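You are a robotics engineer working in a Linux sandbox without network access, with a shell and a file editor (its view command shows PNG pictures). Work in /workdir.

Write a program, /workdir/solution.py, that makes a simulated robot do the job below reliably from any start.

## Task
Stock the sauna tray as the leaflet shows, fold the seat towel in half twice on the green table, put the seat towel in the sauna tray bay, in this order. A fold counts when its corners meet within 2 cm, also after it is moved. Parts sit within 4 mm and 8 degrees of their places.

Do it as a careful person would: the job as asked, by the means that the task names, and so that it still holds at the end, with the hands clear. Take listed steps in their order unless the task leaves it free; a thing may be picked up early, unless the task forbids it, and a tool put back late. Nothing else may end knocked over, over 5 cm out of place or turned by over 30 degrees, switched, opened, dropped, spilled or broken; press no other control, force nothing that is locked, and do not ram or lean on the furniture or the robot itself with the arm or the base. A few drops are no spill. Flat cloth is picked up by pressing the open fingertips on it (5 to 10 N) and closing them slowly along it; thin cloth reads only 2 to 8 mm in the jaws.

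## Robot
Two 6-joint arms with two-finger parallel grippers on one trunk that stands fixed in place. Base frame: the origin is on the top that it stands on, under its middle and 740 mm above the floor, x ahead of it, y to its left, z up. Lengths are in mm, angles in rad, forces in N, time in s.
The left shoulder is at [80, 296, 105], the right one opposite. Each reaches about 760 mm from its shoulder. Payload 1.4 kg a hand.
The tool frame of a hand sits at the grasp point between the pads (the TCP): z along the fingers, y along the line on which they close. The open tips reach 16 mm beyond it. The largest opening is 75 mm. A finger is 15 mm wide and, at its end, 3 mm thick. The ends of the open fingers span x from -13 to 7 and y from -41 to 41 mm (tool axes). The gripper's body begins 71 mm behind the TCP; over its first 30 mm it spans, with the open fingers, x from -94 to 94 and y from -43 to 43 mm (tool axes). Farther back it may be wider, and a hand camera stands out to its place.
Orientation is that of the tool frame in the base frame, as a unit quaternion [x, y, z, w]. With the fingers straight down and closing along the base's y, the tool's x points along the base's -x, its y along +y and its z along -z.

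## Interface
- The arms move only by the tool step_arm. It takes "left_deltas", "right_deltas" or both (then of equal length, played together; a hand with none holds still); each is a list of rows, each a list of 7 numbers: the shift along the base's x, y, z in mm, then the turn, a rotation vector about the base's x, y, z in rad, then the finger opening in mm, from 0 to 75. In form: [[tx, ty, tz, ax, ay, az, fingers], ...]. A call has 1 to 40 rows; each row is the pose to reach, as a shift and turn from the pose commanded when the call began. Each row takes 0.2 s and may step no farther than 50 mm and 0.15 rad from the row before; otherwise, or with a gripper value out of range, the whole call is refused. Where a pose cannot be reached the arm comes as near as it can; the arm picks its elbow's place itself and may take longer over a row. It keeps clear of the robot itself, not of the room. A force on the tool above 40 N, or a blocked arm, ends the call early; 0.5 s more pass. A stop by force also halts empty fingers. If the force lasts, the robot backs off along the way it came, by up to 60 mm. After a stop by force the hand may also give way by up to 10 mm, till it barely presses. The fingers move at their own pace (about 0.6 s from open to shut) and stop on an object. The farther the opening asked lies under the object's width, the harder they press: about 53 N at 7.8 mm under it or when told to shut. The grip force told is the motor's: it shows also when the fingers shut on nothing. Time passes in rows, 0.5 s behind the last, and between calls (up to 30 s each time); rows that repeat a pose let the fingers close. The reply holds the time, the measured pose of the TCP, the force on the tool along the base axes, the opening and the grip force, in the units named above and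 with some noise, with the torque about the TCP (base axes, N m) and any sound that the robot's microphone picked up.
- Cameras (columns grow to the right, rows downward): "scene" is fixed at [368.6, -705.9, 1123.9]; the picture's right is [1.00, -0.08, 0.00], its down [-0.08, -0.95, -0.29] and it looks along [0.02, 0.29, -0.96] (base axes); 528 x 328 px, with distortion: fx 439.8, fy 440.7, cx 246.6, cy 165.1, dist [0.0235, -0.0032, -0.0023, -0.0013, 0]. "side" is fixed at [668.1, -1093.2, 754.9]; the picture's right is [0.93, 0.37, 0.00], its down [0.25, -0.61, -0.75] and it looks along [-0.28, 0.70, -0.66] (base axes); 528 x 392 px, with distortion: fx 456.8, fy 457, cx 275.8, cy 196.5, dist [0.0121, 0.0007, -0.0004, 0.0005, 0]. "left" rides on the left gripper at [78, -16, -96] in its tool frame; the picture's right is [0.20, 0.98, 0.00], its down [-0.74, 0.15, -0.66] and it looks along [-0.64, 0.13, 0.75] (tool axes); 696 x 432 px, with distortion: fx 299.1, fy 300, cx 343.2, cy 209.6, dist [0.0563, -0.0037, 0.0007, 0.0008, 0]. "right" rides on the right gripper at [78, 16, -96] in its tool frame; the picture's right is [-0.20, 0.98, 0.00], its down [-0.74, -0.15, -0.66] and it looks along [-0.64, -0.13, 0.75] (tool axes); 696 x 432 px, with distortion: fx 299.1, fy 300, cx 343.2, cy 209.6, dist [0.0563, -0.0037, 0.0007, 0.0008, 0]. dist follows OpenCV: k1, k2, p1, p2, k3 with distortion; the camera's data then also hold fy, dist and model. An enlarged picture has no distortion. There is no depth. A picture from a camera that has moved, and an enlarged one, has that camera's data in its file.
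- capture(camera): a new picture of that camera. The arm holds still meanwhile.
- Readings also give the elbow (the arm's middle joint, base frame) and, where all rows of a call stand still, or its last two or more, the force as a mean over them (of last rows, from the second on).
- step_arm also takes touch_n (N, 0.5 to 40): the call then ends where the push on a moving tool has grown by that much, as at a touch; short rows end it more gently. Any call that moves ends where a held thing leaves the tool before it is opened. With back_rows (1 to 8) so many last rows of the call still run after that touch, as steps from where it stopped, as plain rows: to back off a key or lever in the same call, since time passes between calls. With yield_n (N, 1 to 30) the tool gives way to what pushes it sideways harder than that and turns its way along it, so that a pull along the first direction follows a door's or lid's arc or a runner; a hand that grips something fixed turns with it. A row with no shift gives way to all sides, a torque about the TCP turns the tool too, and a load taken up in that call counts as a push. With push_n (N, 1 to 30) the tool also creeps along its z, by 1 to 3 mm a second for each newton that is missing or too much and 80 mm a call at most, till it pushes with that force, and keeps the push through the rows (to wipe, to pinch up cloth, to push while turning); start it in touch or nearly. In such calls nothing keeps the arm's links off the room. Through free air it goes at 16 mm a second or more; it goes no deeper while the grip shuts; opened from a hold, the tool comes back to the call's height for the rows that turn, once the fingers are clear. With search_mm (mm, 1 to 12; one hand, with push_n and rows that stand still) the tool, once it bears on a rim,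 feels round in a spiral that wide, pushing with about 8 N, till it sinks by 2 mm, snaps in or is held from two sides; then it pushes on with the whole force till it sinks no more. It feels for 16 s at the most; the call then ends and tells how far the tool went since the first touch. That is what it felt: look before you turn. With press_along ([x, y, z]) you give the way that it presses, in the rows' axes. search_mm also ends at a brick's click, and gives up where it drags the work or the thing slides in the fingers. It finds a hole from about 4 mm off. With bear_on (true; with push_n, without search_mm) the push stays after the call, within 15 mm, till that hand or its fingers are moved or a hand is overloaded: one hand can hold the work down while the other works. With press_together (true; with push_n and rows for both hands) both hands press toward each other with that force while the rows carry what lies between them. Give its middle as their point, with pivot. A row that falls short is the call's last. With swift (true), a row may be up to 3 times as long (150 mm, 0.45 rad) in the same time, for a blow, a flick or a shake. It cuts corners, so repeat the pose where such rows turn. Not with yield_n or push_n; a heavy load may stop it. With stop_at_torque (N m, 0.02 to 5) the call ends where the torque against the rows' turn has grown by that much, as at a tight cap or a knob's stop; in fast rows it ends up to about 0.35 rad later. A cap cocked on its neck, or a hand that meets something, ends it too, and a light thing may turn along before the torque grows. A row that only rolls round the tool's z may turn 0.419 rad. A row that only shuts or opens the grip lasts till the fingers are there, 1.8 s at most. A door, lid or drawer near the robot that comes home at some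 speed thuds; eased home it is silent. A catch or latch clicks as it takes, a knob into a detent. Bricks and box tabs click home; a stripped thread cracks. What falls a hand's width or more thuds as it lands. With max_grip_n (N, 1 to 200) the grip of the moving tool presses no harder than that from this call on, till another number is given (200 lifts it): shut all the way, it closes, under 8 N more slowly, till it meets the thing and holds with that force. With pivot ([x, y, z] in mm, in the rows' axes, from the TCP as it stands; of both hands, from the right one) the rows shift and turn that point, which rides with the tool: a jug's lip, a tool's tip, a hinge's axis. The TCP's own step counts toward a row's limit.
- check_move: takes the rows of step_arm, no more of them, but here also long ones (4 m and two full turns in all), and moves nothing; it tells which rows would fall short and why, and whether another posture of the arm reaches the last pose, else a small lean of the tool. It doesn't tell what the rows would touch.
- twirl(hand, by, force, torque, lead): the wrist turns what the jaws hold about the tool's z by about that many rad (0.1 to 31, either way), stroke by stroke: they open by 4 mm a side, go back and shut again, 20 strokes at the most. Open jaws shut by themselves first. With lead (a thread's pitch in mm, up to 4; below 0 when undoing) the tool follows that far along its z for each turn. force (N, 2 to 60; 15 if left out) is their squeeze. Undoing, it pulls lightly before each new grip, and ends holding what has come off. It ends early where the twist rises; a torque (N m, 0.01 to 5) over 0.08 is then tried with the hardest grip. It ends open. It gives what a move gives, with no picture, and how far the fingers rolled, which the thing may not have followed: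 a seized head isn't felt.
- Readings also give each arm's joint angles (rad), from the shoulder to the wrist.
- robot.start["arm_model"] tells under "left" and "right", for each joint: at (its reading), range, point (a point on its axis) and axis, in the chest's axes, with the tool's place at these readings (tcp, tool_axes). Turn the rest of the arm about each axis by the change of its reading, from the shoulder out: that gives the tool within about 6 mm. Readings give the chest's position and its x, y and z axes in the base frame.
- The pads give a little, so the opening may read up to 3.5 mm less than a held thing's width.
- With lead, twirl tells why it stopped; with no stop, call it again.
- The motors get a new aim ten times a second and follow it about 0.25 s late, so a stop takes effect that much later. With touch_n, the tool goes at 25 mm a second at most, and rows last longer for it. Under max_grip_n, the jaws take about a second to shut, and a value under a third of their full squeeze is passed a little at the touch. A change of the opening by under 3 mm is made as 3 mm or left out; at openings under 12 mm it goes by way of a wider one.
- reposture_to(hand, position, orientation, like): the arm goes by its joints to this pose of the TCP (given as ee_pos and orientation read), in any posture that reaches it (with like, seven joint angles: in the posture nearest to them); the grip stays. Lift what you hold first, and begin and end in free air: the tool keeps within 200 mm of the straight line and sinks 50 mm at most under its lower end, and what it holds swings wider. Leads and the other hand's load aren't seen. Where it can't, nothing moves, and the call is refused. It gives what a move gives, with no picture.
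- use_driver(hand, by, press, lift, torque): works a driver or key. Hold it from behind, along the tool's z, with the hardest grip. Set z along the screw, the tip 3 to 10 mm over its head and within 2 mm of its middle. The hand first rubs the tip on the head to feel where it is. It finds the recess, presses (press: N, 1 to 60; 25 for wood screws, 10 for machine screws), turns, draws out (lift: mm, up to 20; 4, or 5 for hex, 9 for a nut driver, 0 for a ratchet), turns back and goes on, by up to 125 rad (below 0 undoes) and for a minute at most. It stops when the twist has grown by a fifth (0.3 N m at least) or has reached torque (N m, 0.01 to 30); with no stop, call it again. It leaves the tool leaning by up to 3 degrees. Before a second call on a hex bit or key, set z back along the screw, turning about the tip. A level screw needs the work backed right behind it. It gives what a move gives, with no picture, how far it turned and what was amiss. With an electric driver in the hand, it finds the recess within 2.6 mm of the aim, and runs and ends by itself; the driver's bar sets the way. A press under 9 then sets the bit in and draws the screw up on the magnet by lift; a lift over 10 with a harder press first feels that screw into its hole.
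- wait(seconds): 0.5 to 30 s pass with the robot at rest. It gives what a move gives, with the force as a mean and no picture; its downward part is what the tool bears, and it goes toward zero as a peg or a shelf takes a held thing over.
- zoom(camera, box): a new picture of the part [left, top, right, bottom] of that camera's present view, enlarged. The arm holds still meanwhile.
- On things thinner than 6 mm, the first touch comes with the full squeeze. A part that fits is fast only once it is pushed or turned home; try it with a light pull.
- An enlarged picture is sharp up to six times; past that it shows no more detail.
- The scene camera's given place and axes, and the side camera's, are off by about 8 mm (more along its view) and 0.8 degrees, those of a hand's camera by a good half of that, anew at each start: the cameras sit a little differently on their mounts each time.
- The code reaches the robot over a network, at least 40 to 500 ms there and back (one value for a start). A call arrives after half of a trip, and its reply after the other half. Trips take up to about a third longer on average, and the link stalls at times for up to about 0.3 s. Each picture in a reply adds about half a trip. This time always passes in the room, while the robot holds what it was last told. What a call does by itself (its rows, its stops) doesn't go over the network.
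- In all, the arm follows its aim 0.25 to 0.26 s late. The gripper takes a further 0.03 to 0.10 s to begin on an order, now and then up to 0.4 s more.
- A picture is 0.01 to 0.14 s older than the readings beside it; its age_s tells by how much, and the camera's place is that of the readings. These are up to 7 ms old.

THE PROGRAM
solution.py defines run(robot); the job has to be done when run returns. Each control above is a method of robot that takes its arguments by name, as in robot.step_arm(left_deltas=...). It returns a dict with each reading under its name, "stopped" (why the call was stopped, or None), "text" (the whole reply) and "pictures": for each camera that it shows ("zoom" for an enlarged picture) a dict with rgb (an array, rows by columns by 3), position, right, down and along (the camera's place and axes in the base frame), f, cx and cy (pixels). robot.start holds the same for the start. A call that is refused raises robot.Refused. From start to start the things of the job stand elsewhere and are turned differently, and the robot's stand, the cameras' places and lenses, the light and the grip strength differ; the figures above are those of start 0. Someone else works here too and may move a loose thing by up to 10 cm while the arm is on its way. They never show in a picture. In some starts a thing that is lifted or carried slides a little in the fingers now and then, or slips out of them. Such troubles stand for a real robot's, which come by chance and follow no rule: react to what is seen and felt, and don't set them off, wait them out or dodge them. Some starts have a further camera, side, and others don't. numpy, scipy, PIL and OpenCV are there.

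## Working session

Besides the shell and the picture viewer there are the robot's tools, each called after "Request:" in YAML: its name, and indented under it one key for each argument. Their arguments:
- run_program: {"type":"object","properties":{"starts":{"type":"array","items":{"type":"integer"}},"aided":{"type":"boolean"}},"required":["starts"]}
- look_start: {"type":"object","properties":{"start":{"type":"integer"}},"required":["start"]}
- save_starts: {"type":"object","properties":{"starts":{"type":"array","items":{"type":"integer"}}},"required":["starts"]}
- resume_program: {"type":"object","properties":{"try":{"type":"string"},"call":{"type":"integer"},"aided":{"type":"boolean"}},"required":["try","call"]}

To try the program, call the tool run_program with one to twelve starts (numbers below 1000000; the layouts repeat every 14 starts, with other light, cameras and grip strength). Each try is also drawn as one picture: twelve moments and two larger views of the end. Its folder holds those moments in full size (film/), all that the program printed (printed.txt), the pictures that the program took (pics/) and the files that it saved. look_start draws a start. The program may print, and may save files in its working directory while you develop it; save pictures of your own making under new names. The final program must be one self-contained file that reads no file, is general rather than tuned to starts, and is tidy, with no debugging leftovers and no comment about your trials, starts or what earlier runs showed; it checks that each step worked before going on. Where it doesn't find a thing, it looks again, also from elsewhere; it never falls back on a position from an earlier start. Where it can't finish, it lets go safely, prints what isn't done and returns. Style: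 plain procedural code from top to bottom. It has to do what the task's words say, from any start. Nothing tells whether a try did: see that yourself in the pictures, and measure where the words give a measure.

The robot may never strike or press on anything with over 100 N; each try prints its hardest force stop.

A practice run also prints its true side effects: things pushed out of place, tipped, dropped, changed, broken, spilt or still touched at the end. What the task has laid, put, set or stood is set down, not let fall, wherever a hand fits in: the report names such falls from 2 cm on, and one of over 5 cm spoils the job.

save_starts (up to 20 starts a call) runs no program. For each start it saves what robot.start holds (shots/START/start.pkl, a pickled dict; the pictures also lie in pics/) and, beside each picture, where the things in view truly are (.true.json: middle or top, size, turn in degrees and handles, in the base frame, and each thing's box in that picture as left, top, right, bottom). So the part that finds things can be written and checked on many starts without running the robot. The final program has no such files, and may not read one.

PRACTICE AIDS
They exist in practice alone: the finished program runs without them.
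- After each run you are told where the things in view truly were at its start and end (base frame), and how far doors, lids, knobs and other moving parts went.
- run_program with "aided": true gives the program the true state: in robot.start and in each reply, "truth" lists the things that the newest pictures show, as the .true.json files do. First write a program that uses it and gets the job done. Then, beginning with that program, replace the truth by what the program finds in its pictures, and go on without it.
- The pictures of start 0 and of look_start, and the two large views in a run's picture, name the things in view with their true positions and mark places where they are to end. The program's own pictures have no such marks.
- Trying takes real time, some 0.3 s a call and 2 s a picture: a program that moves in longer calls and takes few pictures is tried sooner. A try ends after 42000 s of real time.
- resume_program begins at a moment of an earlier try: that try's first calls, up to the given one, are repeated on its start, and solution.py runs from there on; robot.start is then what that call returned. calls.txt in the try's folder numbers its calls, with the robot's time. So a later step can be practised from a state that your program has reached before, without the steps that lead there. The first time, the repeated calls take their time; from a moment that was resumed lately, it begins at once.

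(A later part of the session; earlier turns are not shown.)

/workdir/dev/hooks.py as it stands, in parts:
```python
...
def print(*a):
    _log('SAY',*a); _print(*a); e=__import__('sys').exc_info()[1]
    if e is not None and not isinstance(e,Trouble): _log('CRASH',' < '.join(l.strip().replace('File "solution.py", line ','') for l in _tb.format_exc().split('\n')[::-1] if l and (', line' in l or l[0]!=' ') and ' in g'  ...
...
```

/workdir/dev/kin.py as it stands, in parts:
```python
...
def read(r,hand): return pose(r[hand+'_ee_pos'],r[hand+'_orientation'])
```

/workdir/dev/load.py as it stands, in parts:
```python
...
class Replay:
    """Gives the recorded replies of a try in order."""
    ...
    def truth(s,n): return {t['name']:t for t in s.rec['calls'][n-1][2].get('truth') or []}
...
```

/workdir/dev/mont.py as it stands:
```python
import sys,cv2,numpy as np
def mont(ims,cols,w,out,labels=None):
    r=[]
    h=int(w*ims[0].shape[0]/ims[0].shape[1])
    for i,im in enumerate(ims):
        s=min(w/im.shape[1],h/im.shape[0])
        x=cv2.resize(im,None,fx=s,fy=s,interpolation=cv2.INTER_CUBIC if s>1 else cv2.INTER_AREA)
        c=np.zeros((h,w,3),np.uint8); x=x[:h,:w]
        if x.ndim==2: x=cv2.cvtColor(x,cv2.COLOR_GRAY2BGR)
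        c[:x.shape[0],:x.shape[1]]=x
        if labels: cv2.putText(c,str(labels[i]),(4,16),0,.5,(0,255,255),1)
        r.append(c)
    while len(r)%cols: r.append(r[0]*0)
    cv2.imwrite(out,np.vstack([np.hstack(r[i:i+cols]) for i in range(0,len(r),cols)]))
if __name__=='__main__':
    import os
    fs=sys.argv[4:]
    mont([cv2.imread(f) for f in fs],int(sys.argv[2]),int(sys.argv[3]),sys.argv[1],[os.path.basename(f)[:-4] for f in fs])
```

View /workdir/tmp/m.png

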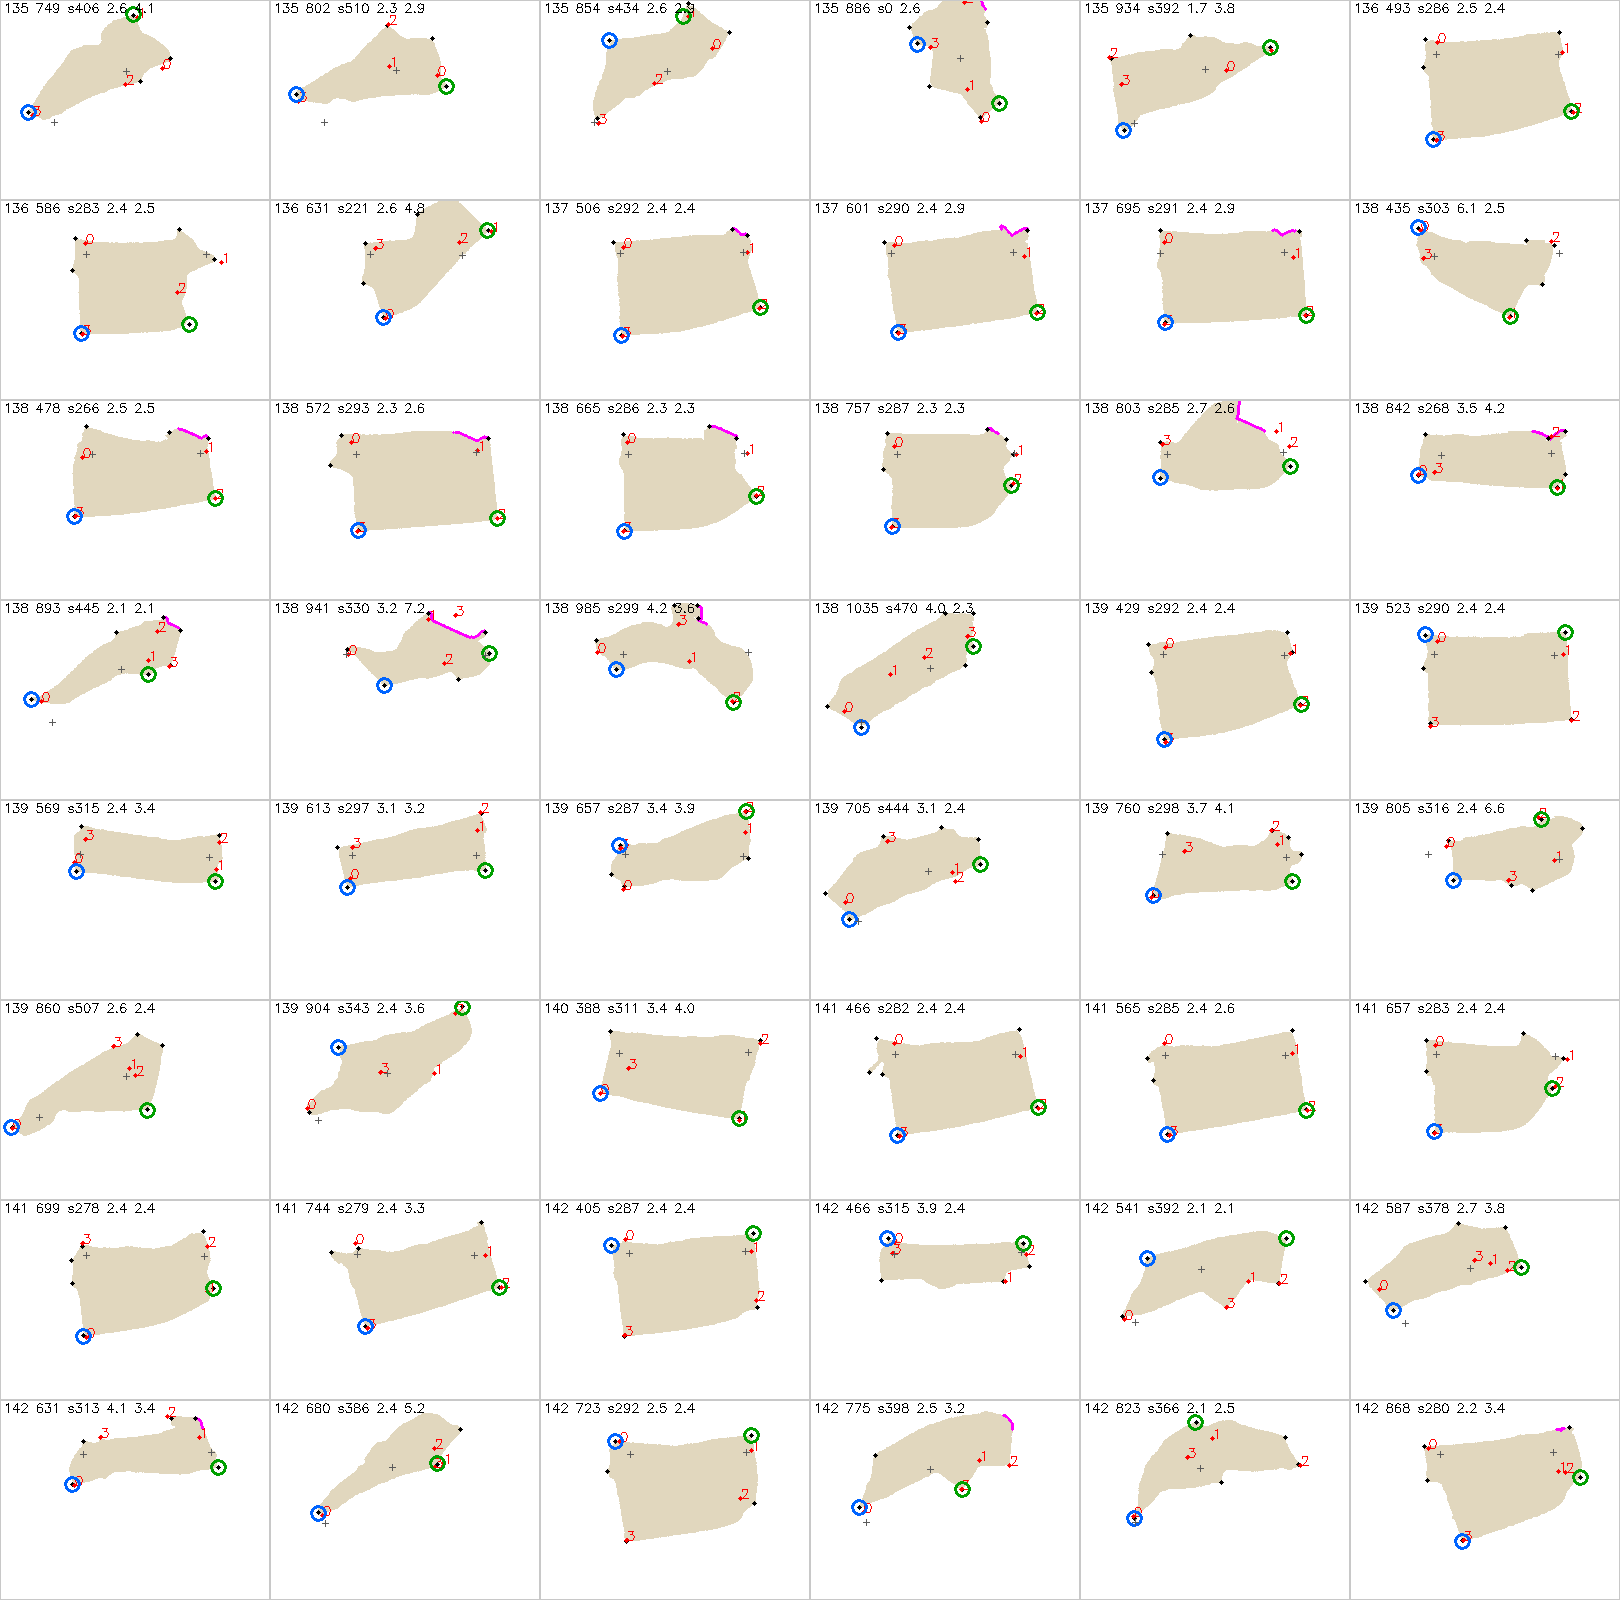

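```bash
cd /workdir/dev && cat src/80_stocking.py
```

```text
# ---------------------------------------------------------------- stocking the tray

GRIP_FORCE = 55
POCKET_DEPTH = TRAY_SIZE[2] - TRAY_FLOOR
PRESS = {"push_n": 7, "press_along": [0, 0, -1]}


def share_in_sight(view, thing, pose):
    return in_sight(view, project(view, apply(pose, thing.skin[:, :3]))).mean()


def sight(job, view, name):
    """A loose part's pose in a view, or None if it is not near where it was. In deep shade its outline has to do."""
    part, pose = PARTS[name], job.poses[name]
    view = hide_parts(job, view, pose)
    doubt = resting_doubt(part, pose, 4, 0.1) + doubt_about(pose, view.pose, 1, 0.003)
    outlined, _, share = fit_edges(view, part, pose, pose, doubt, 7)
    by_outline = SimpleNamespace(pose=outlined, share=share, colour=colour_scores(view, part, outlined[None])[0])
    found = max(by_outline, locate(view, part, pose, doubt), key=merit)
    other = found.share < 0.55 and find_near(job, view, name, middle_of(part, pose), 40)
    if other and other.share > 0.55 and merit(other) > max(merit(found) + 0.2, 1.1):
        return other.pose
    return found.pose if found.share > 0.62 or (merit(found) > 0.7 and found.colour > 0.15) else None


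def park(job, hand):
    if abs(joints_now(job, hand) - PARKED[hand]).max() > 0.05:
        travel(job, hand, PARKED[hand])


def face(job, hand, point, near, far):
    """Take a hand's camera to a nearby view of the point, as much from above as can be."""
    outward = (point - arm_foot(hand)) * [1, 1, 0]
    point = point + unit(outward) * max(95 - norm(outward), 0)
    postures = viewpoints(job, hand, point, near, far, point + 40 * grid([-1, 1], [-1, 1], [-1, 1]) if norm(outward) < 220 else None)
    slant = true_links(job, hand, postures)[3][:, 2, 2]
    effort = abs(postures - joints_now(job, hand)).sum(1) + abs(postures[:, 4:] - [np.pi / 2, 0]).sum(1) + 3 * slant
    effort += job.rng.uniform(0, 0.6, len(effort))
    travel(job, hand, postures[effort.argmin()])


def forget(job, name):
    job.hints.append(middle_of(PARTS[name], job.poses.pop(name)))


def check_parts(job, camera):
    """Forget the places of loose parts that should be in the camera's view and are not."""
    view = look(job, camera)
    for name, pose in list(job.poses.items()):
        close = norm(pose[:3, 3] - view.pose[:3, 3]) < 1.8 * view.pose[2, 3]
        if name not in job.stocked and close and share_in_sight(hide_parts(job, view, pose), PARTS[name], pose) > 0.7:
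            found = sight(job, view if camera in SIDE else look(job, camera, around(PARTS[name], pose, 30)), name)
            if found is None:
                forget(job, name)
            elif camera in SIDE:
                job.poses[name] = found


def check_tray(job):
    """Look whether the tray, with what stands in it, has been moved."""
    park(job, "right")
    tray = find_tray(job)
    if norm(around(TRAY, tray, 0) - around(TRAY, job.tray, 0), axis=1).max() > 12:
        job.tray, change = level(tray), level(tray) @ inv(job.tray)
        job.poses.update({name: change @ job.poses[name] for name in job.stocked})


def search(job, name):
    """Check tray and parts with the scene camera, and look for what is missing, also from the hand."""
    check_tray(job)
    check_parts(job, "scene")
    if len(job.poses) < len(PARTS):
        find_parts(job, "scene")
    tour = [(0.9, 480), (-0.9, 450), (1.6, 300), (0.2, 480), (0.7, 300), (-0.7, 300), (-0.4, 500), (0, 280)]
    for count in range(18):
        if len(job.poses) < len(PARTS) and tour:
            if not job.hints or (count > 1 and count % 2):
                bearing, reach = tour.pop()
                job.hints.append(arm_foot("right") * [1, 1, 0] + reach * turn(2, bearing)[:3, 0])
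            face(job, "right", job.hints.pop(), 240, 360)
            find_parts(job, "right", max(1.03 - 0.04 * count, 0.87))
    job.hints = []
    if name not in job.poses:
        check_pocket(job, name)
    if name not in job.poses:
        raise Trouble(f"the {name} is not to be seen")


def look_over(job, name):
    """Check the loose parts from above the named one, and look anew for those that are not in their places."""
    if len(job.poses) < len(PARTS):
        search(job, name)
    for _ in range(3):
        face(job, "right", middle_of(PARTS[name], job.poses[name]), 230, 300)
        known = len(job.poses)
        check_parts(job, "right")
        if len(job.poses) < known:
            find_parts(job, "right")
        if len(job.poses) >= known and name in job.poses:
            return
        search(job, name)


def load_pose(job):
    return tool_now(job, "right") @ job.load.held


def tool_for(job, pose):
    """The tool's pose that gives the held part this pose."""
    return pose @ inv(job.load.held)


def slid(job):
    """How far the held part is thought to have slid in the fingers."""
    return norm(middle_of(PARTS[job.load.name], job.load.held) - middle_of(PARTS[job.load.name], job.load.taken))


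def agreement(view, part, pose, doubt, reach):
    """How well the view's edges and colours bear out that the part is close to this pose."""
    pose, _, share = fit_edges(view, part, pose, pose, doubt, reach)
    return share + colour_scores(view, part, pose[None])[0] + edge_scores(view, outline(view, part, pose), pose[None], 1)[0]


def see_load(job):
    """Note how far the held part has slid down and turned in the fingers, if its ends and colours clearly show that."""
    part, tool, pose = PARTS[job.load.name], tool_now(job, "right"), load_pose(job)
    view = hide_parts(job, look(job, "right"), pose)
    view.scale = view.lens[0, 0] / 130
    x, z, angle = grid(np.r_[0:5, -4:0], np.r_[0:5, -4:0], [0, -0.03, 0.03]).T
    moves = [shift(x, 0, z) @ turn(1, angle)]
    length, angle = grid(np.arange(7, 57, 1.5), np.arange(-0.35, 0.36, 0.025)).T
    for down in [-tool[2, :3], job.load.down][:1 + (-tool[2, :3] @ job.load.down < 0.95)]:
        moves.append(shift(*np.outer(unit(down * [1, 0, 1]), length)) @ turn(1, angle))
    poses, edges = tool @ np.vstack(moves) @ job.load.held, outline(view, part, pose)
    ends = edges[abs(edges[:, 3:] @ job.load.held[1, :3]) > 0.6]
    far = project(view, apply(pose, ends[:, :3]))[:, 1] < project(view, middle_of(part, pose)[None])[0, 1]
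    scores = colour_scores(view, part, poses, 2) + sum(edge_scores(view, end, poses, 1.5) for end in (ends[far], ends[~far]) if len(end))
    if scores.max() > scores[:len(x)].max() + 0.15:
        job.load.held = inv(tool) @ poses[scores.argmax()]
    job.load.down = -tool[2, :3]


def lower(job, hand, *goals, step=3.5):
    """Go gently through these poses till the hand meets something. Tells whether it did."""
    return play(job, paced({hand: straight(job, hand, *goals)}, step), touch_n=7) is not None


def lift(job, height, step=12):
    follow(job, {"right": straight(job, "right", raised(tool_now(job, "right"), height))}, step)


def stand_off(job, plan, opening):
    """How far back from its grasp, and how wide open, the hand can arrive without coming close to the part."""
    lengths, openings = np.arange(55, 116, 10), np.minimum(opening + np.array([0, 10, 20]), 75)
    path = joints_for(job, "right", backed_off(plan.pick, lengths))
    rooms = np.array([clearance(job, "right", path, wide, solids_but(job)) for wide in openings])
    rooms = np.minimum(rooms, 3 * np.minimum.accumulate(rooms, 1))
    i, j = np.unravel_index((np.minimum(rooms, 25) - 0.05 * lengths - 0.1 * openings[:, None]).argmax(), rooms.shape)
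    return path[j], openings[i]


def take(job, plan):
    """Grasp a part and lift it. A posture in which that fails is barred for the next plans."""
    name, part, opening = plan.name, PARTS[plan.name], min(plan.width + PICK_PLAY, 75)
    job.poses[name] = plan.pick @ inv(plan.grasp)
    job.barred.append(joints_for(job, "right", plan.pick))
    travel(job, "right", *stand_off(job, plan, opening))
    pose = sight(job, look(job, "right"), name)
    if pose is None or norm(around(part, pose, 0) - around(part, job.poses[name], 0), axis=1).max() > 14:
        forget(job, name)
        raise Trouble(f"the {name} is no longer where it was")
    away = norm((tool_now(job, "right") - plan.pick)[:3, 3])
    follow(job, {"right": straight(job, "right", *backed_off(pose @ plan.grasp, [away - 6, 45]))}, 12)
    follow(job, {"right": straight(job, "right", pose @ plan.grasp)}, 10, {"right": opening})
    settle(job, "right", pose @ plan.grasp, 1.5, 2)
    if norm((tool_now(job, "right") - pose @ plan.grasp)[:3, 3]) > 7:
        let_go(job, opening)
        raise Trouble(f"the hand did not get down to the {name}")
    set_fingers(job, "right", [0] * 3, max_grip_n=GRIP_FORCE)
    tool = tool_now(job, "right")
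    held = shift(0, -middle_of(part, inv(tool) @ pose)[1], 0) @ inv(tool) @ pose
    job.load = SimpleNamespace(name=name, width=plan.width, held=held, taken=held, down=-tool[2, :3])
    if not holding(job):
        let_go(job, opening)
        raise Trouble(f"the fingers missed the {name}")
    del job.poses[name], job.barred[-1]
    lift(job, 38)
    see_load(job)


def let_go(job, opening):
    """Open the fingers and draw them back till they are clear, or as far as there is room."""
    job.load = None
    set_fingers(job, "right", [min(opening, 75)] * 2)
    lengths = np.arange(0, 121, 5)
    path = joints_for(job, "right", backed_off(tool_now(job, "right"), lengths))
    room = clearance(job, "right", path, gap(job, "right"), solids_but(job))
    usable = np.cumprod((joint_room(path) > -0.02) & ((lengths <= 55) | (room > 2)))
    gain = np.minimum(room, 18) + np.minimum(lengths, 55) - 0.03 * lengths
    follow(job, {"right": path[:max(2, np.where(usable, gain, -np.inf).argmax() + 1)]}, 12)


def nudge(job, name):
    """Slide a part that can't be grasped where it is."""
    tool, way = plan_nudge(job, name)
    travel(job, "right", joints_for(job, "right", raised(tool, 35)), 3)
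    lower(job, "right", tool, shift(0, 0, -8) @ tool)
    play(job, paced({"right": straight(job, "right", way @ tool_now(job, "right"))}, 5), **PRESS)
    job.poses[name] = way @ job.poses[name]
    lift(job, 35)


def carry(job, goal):
    """Bring the held part over a pose, high enough to allow for its sliding down on the way, and look at it there."""
    part = PARTS[job.load.name]
    points = apply(job.load.held, np.vstack([part.skin[::7, :3], part.pieces[0][::19]]))
    height, lean = grid([58, 46, 34, 22, 14], [0, 0.15, 0.3]).T
    tool = tool_for(job, goal)
    outward = shift(*tool[:3, 3]) @ turn(2, heading(tool[:3, 3] - arm_foot("right")))
    postures = joints_for(job, "right", shift(0, 0, height) @ outward @ turn(1, -lean) @ inv(outward) @ tool)
    room = clearance(job, "right", postures, job.load.width, solids_but(job), np.c_[points, np.full(len(points), 2)])
    best = (np.minimum(room, 16) + 0.2 * height - 10 * lean).argmax()
    points = np.vstack([points, points - tool[2, :3] * np.clip(room[best] - 12, 0, 25)])
    travel(job, "right", postures[best], load=np.c_[points, np.full(len(points), 2)])
    see_load(job)


def set_down(job, rest):
    """Put the held part on the table."""
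    carry(job, rest)
    lower(job, "right", *tool_for(job, shift(0, 0, [20, -15 - slid(job)]) @ rest), step=4)
    job.poses[job.load.name] = flattened(job, job.load.name, load_pose(job))
    let_go(job, job.load.width + PICK_PLAY)


def see_tray(job):
    """The tray's pose as the hand's camera sees it, past any part that it holds."""
    view = hide_parts(job, look(job, "right"))
    for piece in PARTS[job.load.name].pieces if job.load else []:
        hide(view, apply(load_pose(job), piece))
    doubt = doubt_about(job.tray, view.pose, 1.5, 0.005) + resting_doubt(TRAY, job.tray, 1.5, 0.008)
    tray, _, share = fit_edges(view, TRAY, job.tray, job.tray, doubt, 7)
    if share < 0.3 and in_sight(view, project(view, apply(tray, TRAY.edges[:, :3]))).sum() > 80:
        raise Trouble("the tray is no longer where it was")
    return tray


def tipped(part, side, stages):
    """Poses of a part over its seat as it leans towards a corner.

    A stage gives the share of the lean, how far the corner is inside the walls, and how far under the rim.
    """
    lean = np.cross([0, 0, 1], side * (0.2 if part.round else np.minimum(4.5 / part.size, 0.17)))
    corner = side * part.size / 2
    poses = [to_pose([*corner - inset * side + [0, 0, POCKET_DEPTH - sunk], *share * lean]) for share, inset, sunk in stages]
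    return poses @ shift(*-corner)


def roomiest_sides(job, seated):
    """The corners towards which the held part can lean over its pocket, those with the most room first."""
    part = PARTS[job.load.name]
    sides = rings([(1, 0)], 8) if part.round else grid([-1, 1], [-1, 1], [0])
    tools = tool_for(job, seated @ [tipped(part, side, [(1, 4, -6), (1, -4, 4)]) for side in sides])
    top = apply(job.load.held, part.pieces[0][part.pieces[0][:, 2] > 40])
    room = clearance(job, "right", joints_for(job, "right", tools), job.load.width, solids_but(job), np.c_[top, 0 * top[:, 0]]).min(1)
    return sides[np.argsort(-room)][:(room > min(room.max() - 1, 6)).sum()]


def tip_in(job, seat, side):
    """Dip the held part into its pocket by a corner, draw it against the walls, right it and lower it.

    Gives how deep it went in, or 0 if it strayed from the pocket.
    """
    part, seated = PARTS[job.load.name], job.tray @ seat
    high, low, dipped = tipped(part, side, [(1, 4.5, -11), (1, 4.5, -5), (1, 4.5, 13)])
    if not lower(job, "right", tool_for(job, seated @ high), step=5):
        seated = see_tray(job) @ seat
        lower(job, "right", *tool_for(job, seated @ [low, dipped]), step=3)
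    beyond = POCKET_DEPTH - apply(inv(seated) @ load_pose(job), side[None] * part.size / 2)[0, 2] - 3.5
    felt = beyond * (beyond < 4)
    job.load.held = inv(tool_now(job, "right")) @ shift(0, 0, felt) @ load_pose(job)
    stages = [(1, 1, 3), (1, -3, 3), (1, -6, 3.5), *np.linspace((0.8, -6, 4), (0, -6, 6), 6), (0, -4, 7), (0, -2, 7), (0, -1, 7)]
    poses = tool_for(job, shift(0, 0, felt - beyond) @ seated @ tipped(part, side, stages))
    play(job, {"right": reachable(job, "right", poses)}, touch_n=22)
    for drop, step in ((7, 2), (32, 3.5), (14, 3.5)):
        lower(job, "right", shift(0, 0, -drop) @ tool_now(job, "right"), step=step)
        *aside, height = (inv(seated) @ load_pose(job))[:3, 3]
        if norm(aside) > 9 or not 4 < height < POCKET_DEPTH - 5:
            break
    return (POCKET_DEPTH - height) * (norm(aside) < 9)


def seat_merits(job, name, tray):
    """How well the hand's camera shows the part standing in its pocket of a tray with this pose, and standing on the rim."""
    part, pose, merits = PARTS[name], tray @ inv(job.tray) @ job.poses[name], []
    view = hide_parts(job, look(job, "right", around(part, pose, 45)), job.poses[name])
    view.floor, view.scale = TRAY_SIZE[2] + 2, view.lens[0, 0] / norm((pose - view.pose)[:3, 3])
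    for height in (0, POCKET_DEPTH):
        stance = shift(0, 0, height) @ pose
        merits.append(agreement(view, part, stance, doubt_about(stance, stance, (2.5, 2.5, 1.5), 0.02), 6))
    return merits


def check_pocket(job, name):
    """Look at a part's pocket, from up to three places, and note whether the part stands in it."""
    job.poses[name], merits = pocket_pose(job, name), []
    for reach in (200, 260, 320):
        face(job, "right", middle_of(PARTS[name], job.poses[name]), reach, reach + 60)
        merits.append(seat_merits(job, name, job.tray))
        if max(merits[-1]) < 1.0:
            merits[-1] = np.maximum(merits[-1], seat_merits(job, name, see_tray(job)))
        seated, perched = np.mean(merits, 0)
        if seated > max(1.0, perched + 0.15) or seated < 0.4:
            break
    job.stocked = [other for other in job.stocked if other != name]
    if seated > max(0.8, perched):
        job.stocked.append(name)
    else:
        del job.poses[name]


def insert(job, rest):
    """Stand the held part in its pocket."""
    name, seat = job.load.name, inv(job.tray) @ rest
    if not slid(job):
        carry(job, shift(0, 0, POCKET_DEPTH) @ rest)
    for attempt in range(4):
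        if slid(job) > 6:
            raise Trouble(f"the {name} has slid in the fingers")
        sides = roomiest_sides(job, job.tray @ seat)
        if tip_in(job, seat, sides[attempt % len(sides)]) > POCKET_DEPTH - 8:
            job.poses[name] = pocket_pose(job, name)
            let_go(job, job.load.width + RELEASE_PLAY)
            return check_pocket(job, name)
        lift(job, max(TRAY_SIZE[2] - load_pose(job)[2, 3], 0) + 14, 8)
    raise Trouble(f"the {name} does not go into its pocket")


def note_slip(job):
    """A bottle that slips may stay caught by its cap; anything else has fallen where the hand is."""
    part = PARTS[job.load.name]
    if part.round and 15 < gap(job, "right") < job.load.width:
        job.load.held = job.load.held @ shift(0, 0, inv(job.load.held)[2, 3] - part.size[2] - 3)
        job.load.width, job.load.taken = gap(job, "right") + 1, job.load.held @ shift(0, 0, 8)
    else:
        job.hints.append(middle_of(part, load_pose(job)) * [1, 1, 0])
        job.load = None
        set_fingers(job, "right", [gap(job, "right") + 8])


def recover(job, name):
    """After trouble, get the hand clear, put down what it holds, and look at everything again."""
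    over_pocket = job.load and norm((load_pose(job) - pocket_pose(job, job.load.name))[:2, 3]) < 60
    if job.load and not holding(job):
        note_slip(job)
    for height in (40, 20):
        higher = joints_for(job, "right", raised(tool_now(job, "right"), height))
        if tool_now(job, "right")[2, 3] < 140 and joint_room(higher) > 0:
            play(job, paced({"right": np.array([joints_now(job, "right"), higher])}, 10))
    if job.load:
        plan = plan_move(job, job.load.name, [part_solid(job.load.name, pocket_pose(job, job.load.name))], job.load.held)
        if not np.isfinite(plan.score):
            raise Trouble(f"there is no place to put down the {job.load.name}")
        set_down(job, plan.rest)
    elif over_pocket:
        check_pocket(job, name)
    search(job, name)


def stock(job, name):
    """Get a part into its pocket, by way of other moves if need be."""
    troubles, troubled = [], False
    for _ in range(40):
        try:
            if troubled:
                recover(job, name)
            if name not in job.stocked:
                look_over(job, name)
            if name not in job.stocked:
                plan, troubled = plan_step(job, name), False
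                if not np.isfinite(plan.score):
                    nudge(job, name)
                    raise Trouble(f"the hand has no way to take the {name} where it was")
                take(job, plan)
                (insert if plan.pocket else set_down)(job, plan.rest)
        except SETBACKS as trouble:
            troubles.append(str(trouble))
            if troubles.count(str(trouble)) > (9 if "in the fingers" in str(trouble) else 4):
                raise
            print(f"Trying again: {trouble}.")
            troubled = True
        if name in job.stocked:
            return
    raise Trouble(f"the {name} could not be stocked")
```

```bash
cd /workdir/dev && cat ov.py; python ov.py 083_start182 212 214 216 218; python - <<'EOF'
exec(open('/workdir/dev/load.py').read())
R=Replay('083_start182')
for n in (212,214,216,218): print(n,{k:v for k,v in R.truth(n)['sauna sand timer'].items() if k in('centre','yaw','tilt')})
EOF
```

```text
# ov.py run cols width n n n ...
exec(open('/workdir/dev/load.py').read())
R=Replay(sys.argv[1]);ns=list(map(int,sys.argv[4:]))
mont([R.overlay(n) for n in ns],int(sys.argv[2]),int(sys.argv[3]),'/workdir/tmp/m.png',ns)
212 {'centre': [392.0, -313.0, 50.0], 'yaw': 1.0, 'tilt': 90}
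214 {'centre': [552.0, -258.0, 127.0], 'yaw': -2.0, 'tilt': 2}
216 {'centre': [520.0, -372.0, 166.0], 'yaw': -10.0, 'tilt': 17}
218 {'centre': [491.0, -260.0, 165.0], 'yaw': 11.0, 'tilt': 18}
```

View /workdir/tmp/m.png

```text
read_image /workdir/tmp/m.png failed: ret.returncode=1, ret.stderr=b'convert: the picture is 45368x132 pixels; each side may be at most 4096\n'
```

```bash
cd /workdir/dev && python ov.py 083_start182 2 696 212 214 216 218
```

```text
(no output)
```

View /workdir/tmp/m.png

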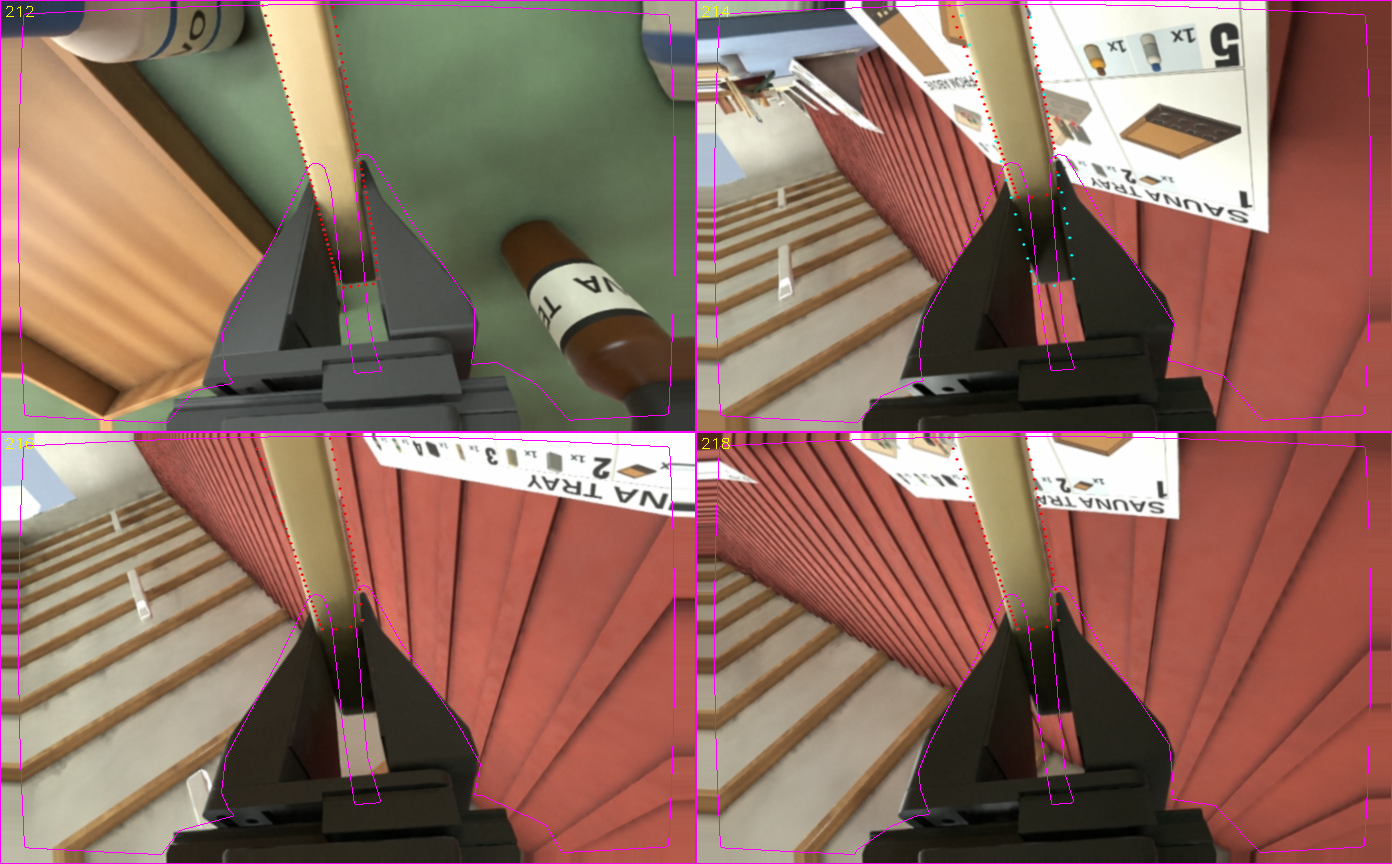

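```bash
cd /workdir/dev && sed -n '/^def reachable/,/^def [a-z_]*(/p;/^def straight/,/^def [a-z_]*(/p;/^def paced/,/^def [a-z_]*(/p;/^def blend/,/^def [a-z_]*(/p' src/*.py; sed -n '/^def colour_scores/,/^def [a-z_]*(/p' src/30_vision.py;  sed -n '/^def edge_scores/,/^def [a-z_]*(/p' src/30_vision.py; sed -n '/^def likeness/,/^def [a-z_]*(/p' src/30_vision.py; sed -n '/^def make_view/,/^def [a-z_]*(/p' src/30_vision.py; grep -l "see_load" t*.py; grep -n "SHADES\|COLOURS = " -A14 src/20_things.py | head -40
```

```text
def blend(start, end, steps):
    """Poses on the straight line from start to end, both included."""
    share = np.linspace(0, 1, steps + 1)[:, None]
    poses = to_pose(share * to_vector(inv(start) @ end))
    return start @ poses


# ---------------------------------------------------------------- the arms

SIDE = {"left": -1.0, "right": 1.0}
OTHER = {"left": "right", "right": "left"}
JOINT_LOW = np.array([-2.583, -1.536, 0.5, -1.536, 0.1, -2.059])
JOINT_HIGH = np.array([3.019, 2.059, 3.054, 1.536, 3.04, 2.059])
UPPER_ARM, FOREARM, WRIST_DROP, TOOL_OFFSET = 264.0, (245.0, 60.0), 74.0, (44.0, 166.3)
DOWN = turn(1, np.pi)


def arm_foot(hand):
def paced(paths, step):
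    """The paths in as many even rows as it takes for no tool to go faster than step in a row."""
    length = 0
    for hand, path in paths.items():
        poses = links(hand, path)[3]
        moves = to_vector(inv(poses[:-1]) @ poses[1:])
        turns = np.maximum(norm(moves[:, 3:], axis=1), 0.7 * abs(np.diff(path, axis=0)).max(1))
        length = np.maximum(length, np.maximum(norm(moves[:, :3], axis=1), 320 * turns) + 1e-6)
    along = np.r_[0, np.cumsum(length)]
    at = np.linspace(0, along[-1], int(along[-1] / step) + 2)[1:]
    return {hand: np.stack([np.interp(at, along, joint) for joint in path.T], 1) for hand, path in paths.items()}


def reachable(job, hand, poses):
def reachable(job, hand, poses):
    """The joint path through these tool poses."""
    path = joints_for(job, hand, poses)
    if np.maximum(joint_room(path), joint_room(path + [0, 0, 0.2, 0, 0, 0])).min() < -0.02:
        raise Trouble(f"the {hand} hand can't reach along its way")
    return path


def straight(job, hand, *goals):
def straight(job, hand, *goals):
    """The joint path that takes the tool along straight lines through these poses."""
    corners = [tool_now(job, hand), *goals]
    return reachable(job, hand, np.vstack([blend(a, b, 12) for a, b in zip(corners, corners[1:])]))


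def follow(job, paths, step=30, openings=None):
def colour_scores(view, thing, poses, thinning=1):
    """For each pose, how well the thing's colours are found inside its outline and not round it."""
    if not 0 < len(poses) <= 200:
        blocks = [colour_scores(view, thing, poses[i:i + 200], thinning) for i in range(0, len(poses), 200)]
        return np.concatenate([np.zeros(0), *blocks])
    skin = thing.skin[np.random.default_rng(0).permutation(len(thing.skin))[::thinning]]
    colours = skin[:, 7].astype(int)
    maps = {i: likeness(view, list(COLOURS)[i]) for i in set(colours)}
    local = inv(view.pose) @ poses
    points = apply(local, skin[:, :3])
    pixels = to_pixels(view, points)
    normals = skin[:, 3:6] @ np.swapaxes(local[:, :3, :3], 1, 2)
    facing = np.maximum(-(normals * unit(points)).sum(-1), 0) * skin[:, 6]
    seen = facing * in_sight(view, pixels)
    areas = np.array([(0.4 * facing + 0.6 * seen)[:, colours == i].sum(1) + 1 for i in maps])
    matches = np.array([(sample(maps[i], pixels[:, colours == i]) * seen[:, colours == i]).sum(1) for i in maps])
    inside = (matches / areas ** 0.6).sum(0) / (areas ** 0.4).sum(0)

    outward = rings([(1, 0)], 12)[:, :2]
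    extreme = np.take_along_axis(pixels, (pixels @ outward.T).argmax(1)[..., None], 1)
    margin = np.sqrt(thinning ** 0.5 * skin[:, 6].mean()) * view.lens[0, 0] / np.maximum(points[:, :1, 2:], 20)
    ring = extreme + margin * outward
    ring = np.hstack([ring + share * (np.roll(ring, 1, 1) - ring) for share in (0, 0.25, 0.5, 0.75)])
    same = np.max(list(maps.values()), 0) * (1 - view.hidden) * np.float32(1 - 0.7 * view.bare)
    return inside - 0.6 * sample(same, ring, 0.2).mean(1)


def outline(view, thing, pose):
def edge_scores(view, edges, poses, blur):
    """For poses close to the first, how well their edges fall on the picture's."""
    image = cv2.GaussianBlur(np.log(view.rgb + 12), (0, 0), blur)
    gx, gy = blur * cv2.Sobel(image, -1, 1, 0), blur * cv2.Sobel(image, -1, 0, 1)
    xx, xy, yy = (gx * gx).sum(2), (gx * gy).sum(2), (gy * gy).sum(2)
    field = np.dstack([xx - yy, 2 * xy]) * ((1 - view.hidden) / (xx + yy + 0.3))[..., None]
    angle = 2 * heading(edge_pixels(view, edges, poses[0])[2])
    found = sample(field, project(view, apply(poses, edges[:, :3])))
    return (found[..., 0] @ np.cos(angle) + found[..., 1] @ np.sin(angle)) / len(edges)


def fit_edges(view, thing, pose, expected, doubt, reach):
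def likeness(view, name):
    """From 0 to 1, how much each pixel looks like the named colour in any light or shade."""
    if name not in view.likeness:
        target = np.array(COLOURS[name], np.float32)
        spread = 0.07 + 0.22 * norm(target[:2] - GREY)
        off = (view.colour - target) / np.float32([spread, spread, 0.5])
        off[..., 2] *= np.where((off[..., 2] < 0) & (target[2] > 0.2), 0.7, 1)
        if norm(target[:2] - GREY) < 0.2:
            off[..., 0] *= np.where(off[..., 0] > 0, 0.5, 1)
        view.likeness[name] = 1 / (1 + ((off ** 2).sum(2) / 3) ** 2)
        if name in ROUGH and view.scale > 0.9:
            view.likeness[name] *= 1 - 0.6 * abs(roughness(view) - ROUGH[name])
        if name in PALE:
            view.likeness[name] = np.maximum(view.likeness[name], np.float32(0.7) * (view.rgb[..., :2].min(2) > 243))
        if name != "tray":
            view.likeness[name][view.bay] *= 0.3
    return view.likeness[name]


def colour_scores(view, thing, poses, thinning=1):
def make_view(picture, green=None):
    """A picture without distortion, with its lens, its given pose and its colours relative to the table's.

    The table's colour is looked for near the given green, or else among the greenest of the picture's dull greens.
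    """
    lens = np.array([[picture["f"], 0, picture["cx"]], [0, picture.get("fy", picture["f"]), picture["cy"]], [0, 0, 1]])
    rgb, hidden = picture["rgb"].astype(np.float32), np.zeros(picture["rgb"].shape[:2], np.uint8)
    if "dist" in picture:
        maps = cv2.initUndistortRectifyMap(lens, np.array(picture["dist"], float), None, lens, hidden.shape[::-1], cv2.CV_32FC1)
        rgb = cv2.remap(rgb, *maps, cv2.INTER_LINEAR, borderMode=cv2.BORDER_REPLICATE)
        hidden = cv2.remap(hidden, *maps, cv2.INTER_NEAREST, borderValue=1)
    rgb = cv2.GaussianBlur(rgb, (0, 0), 0.7)
    pose = shift(*picture["position"])
    pose[:3, :3] = Rotation.from_matrix(np.array([picture["right"], picture["down"], picture["along"]]).T).as_matrix()
    log = np.log(rgb + 8)
    colour = np.dstack([log[..., 0] - log[..., 1], log[..., 2] - log[..., 1], log.mean(2)])
    samples = colour[::3, ::3]
    if green is None:
        green = np.quantile(samples[(norm(samples[..., :2] - [-0.1, -0.28], axis=2) < 0.18) & (samples[..., 2] > 3.6)], 0.1, axis=0)
    for reach in (0.13, 0.13, 0.08):
        table = (norm(samples[..., :2] - green[:2], axis=2) < reach) & (samples[..., 2] > 3.6)
        green = np.median(samples[table], 0) if table.mean() > 0.02 else np.float32(green)
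    return SimpleNamespace(rgb=rgb, lens=lens, pose=pose, green=green, colour=colour - green, size=np.array(rgb.shape[1::-1]),
                           hidden=hidden, bare=bare_table(rgb, colour - green), bay=hidden < 0, floor=-np.inf, likeness={},
                           scale=lens[0, 0] / (abs(pose[2, 3]) + 100))


def to_pixels(view, points):
t114.py
6:COLOURS = {
7-    "table": (0.0, 0.0, 0.0),
8-    "brown glass": (0.5, -0.14, -0.5),
9-    "black": (0.27, 0.17, -0.65),
10-    "white": (0.14, 0.23, 0.6),
11-    "label": (0.17, 0.13, 0.45),
12-    "blue": (-0.29, 0.67, 0.1),
13-    "green": (-0.31, -0.33, -0.2),
14-    "yellow": (0.32, -0.84, 0.17),
15-    "orange": (0.5, -0.74, -0.16),
16-    "brown cap": (0.59, -0.23, -0.25),
17-    "soap": (0.32, 0.09, -0.72),
18-    "wood": (0.26, -0.04, 0.48),
19-    "bristle": (0.2, 0.03, 0.22),
20-    "pink": (0.82, 0.42, 0.33),
```

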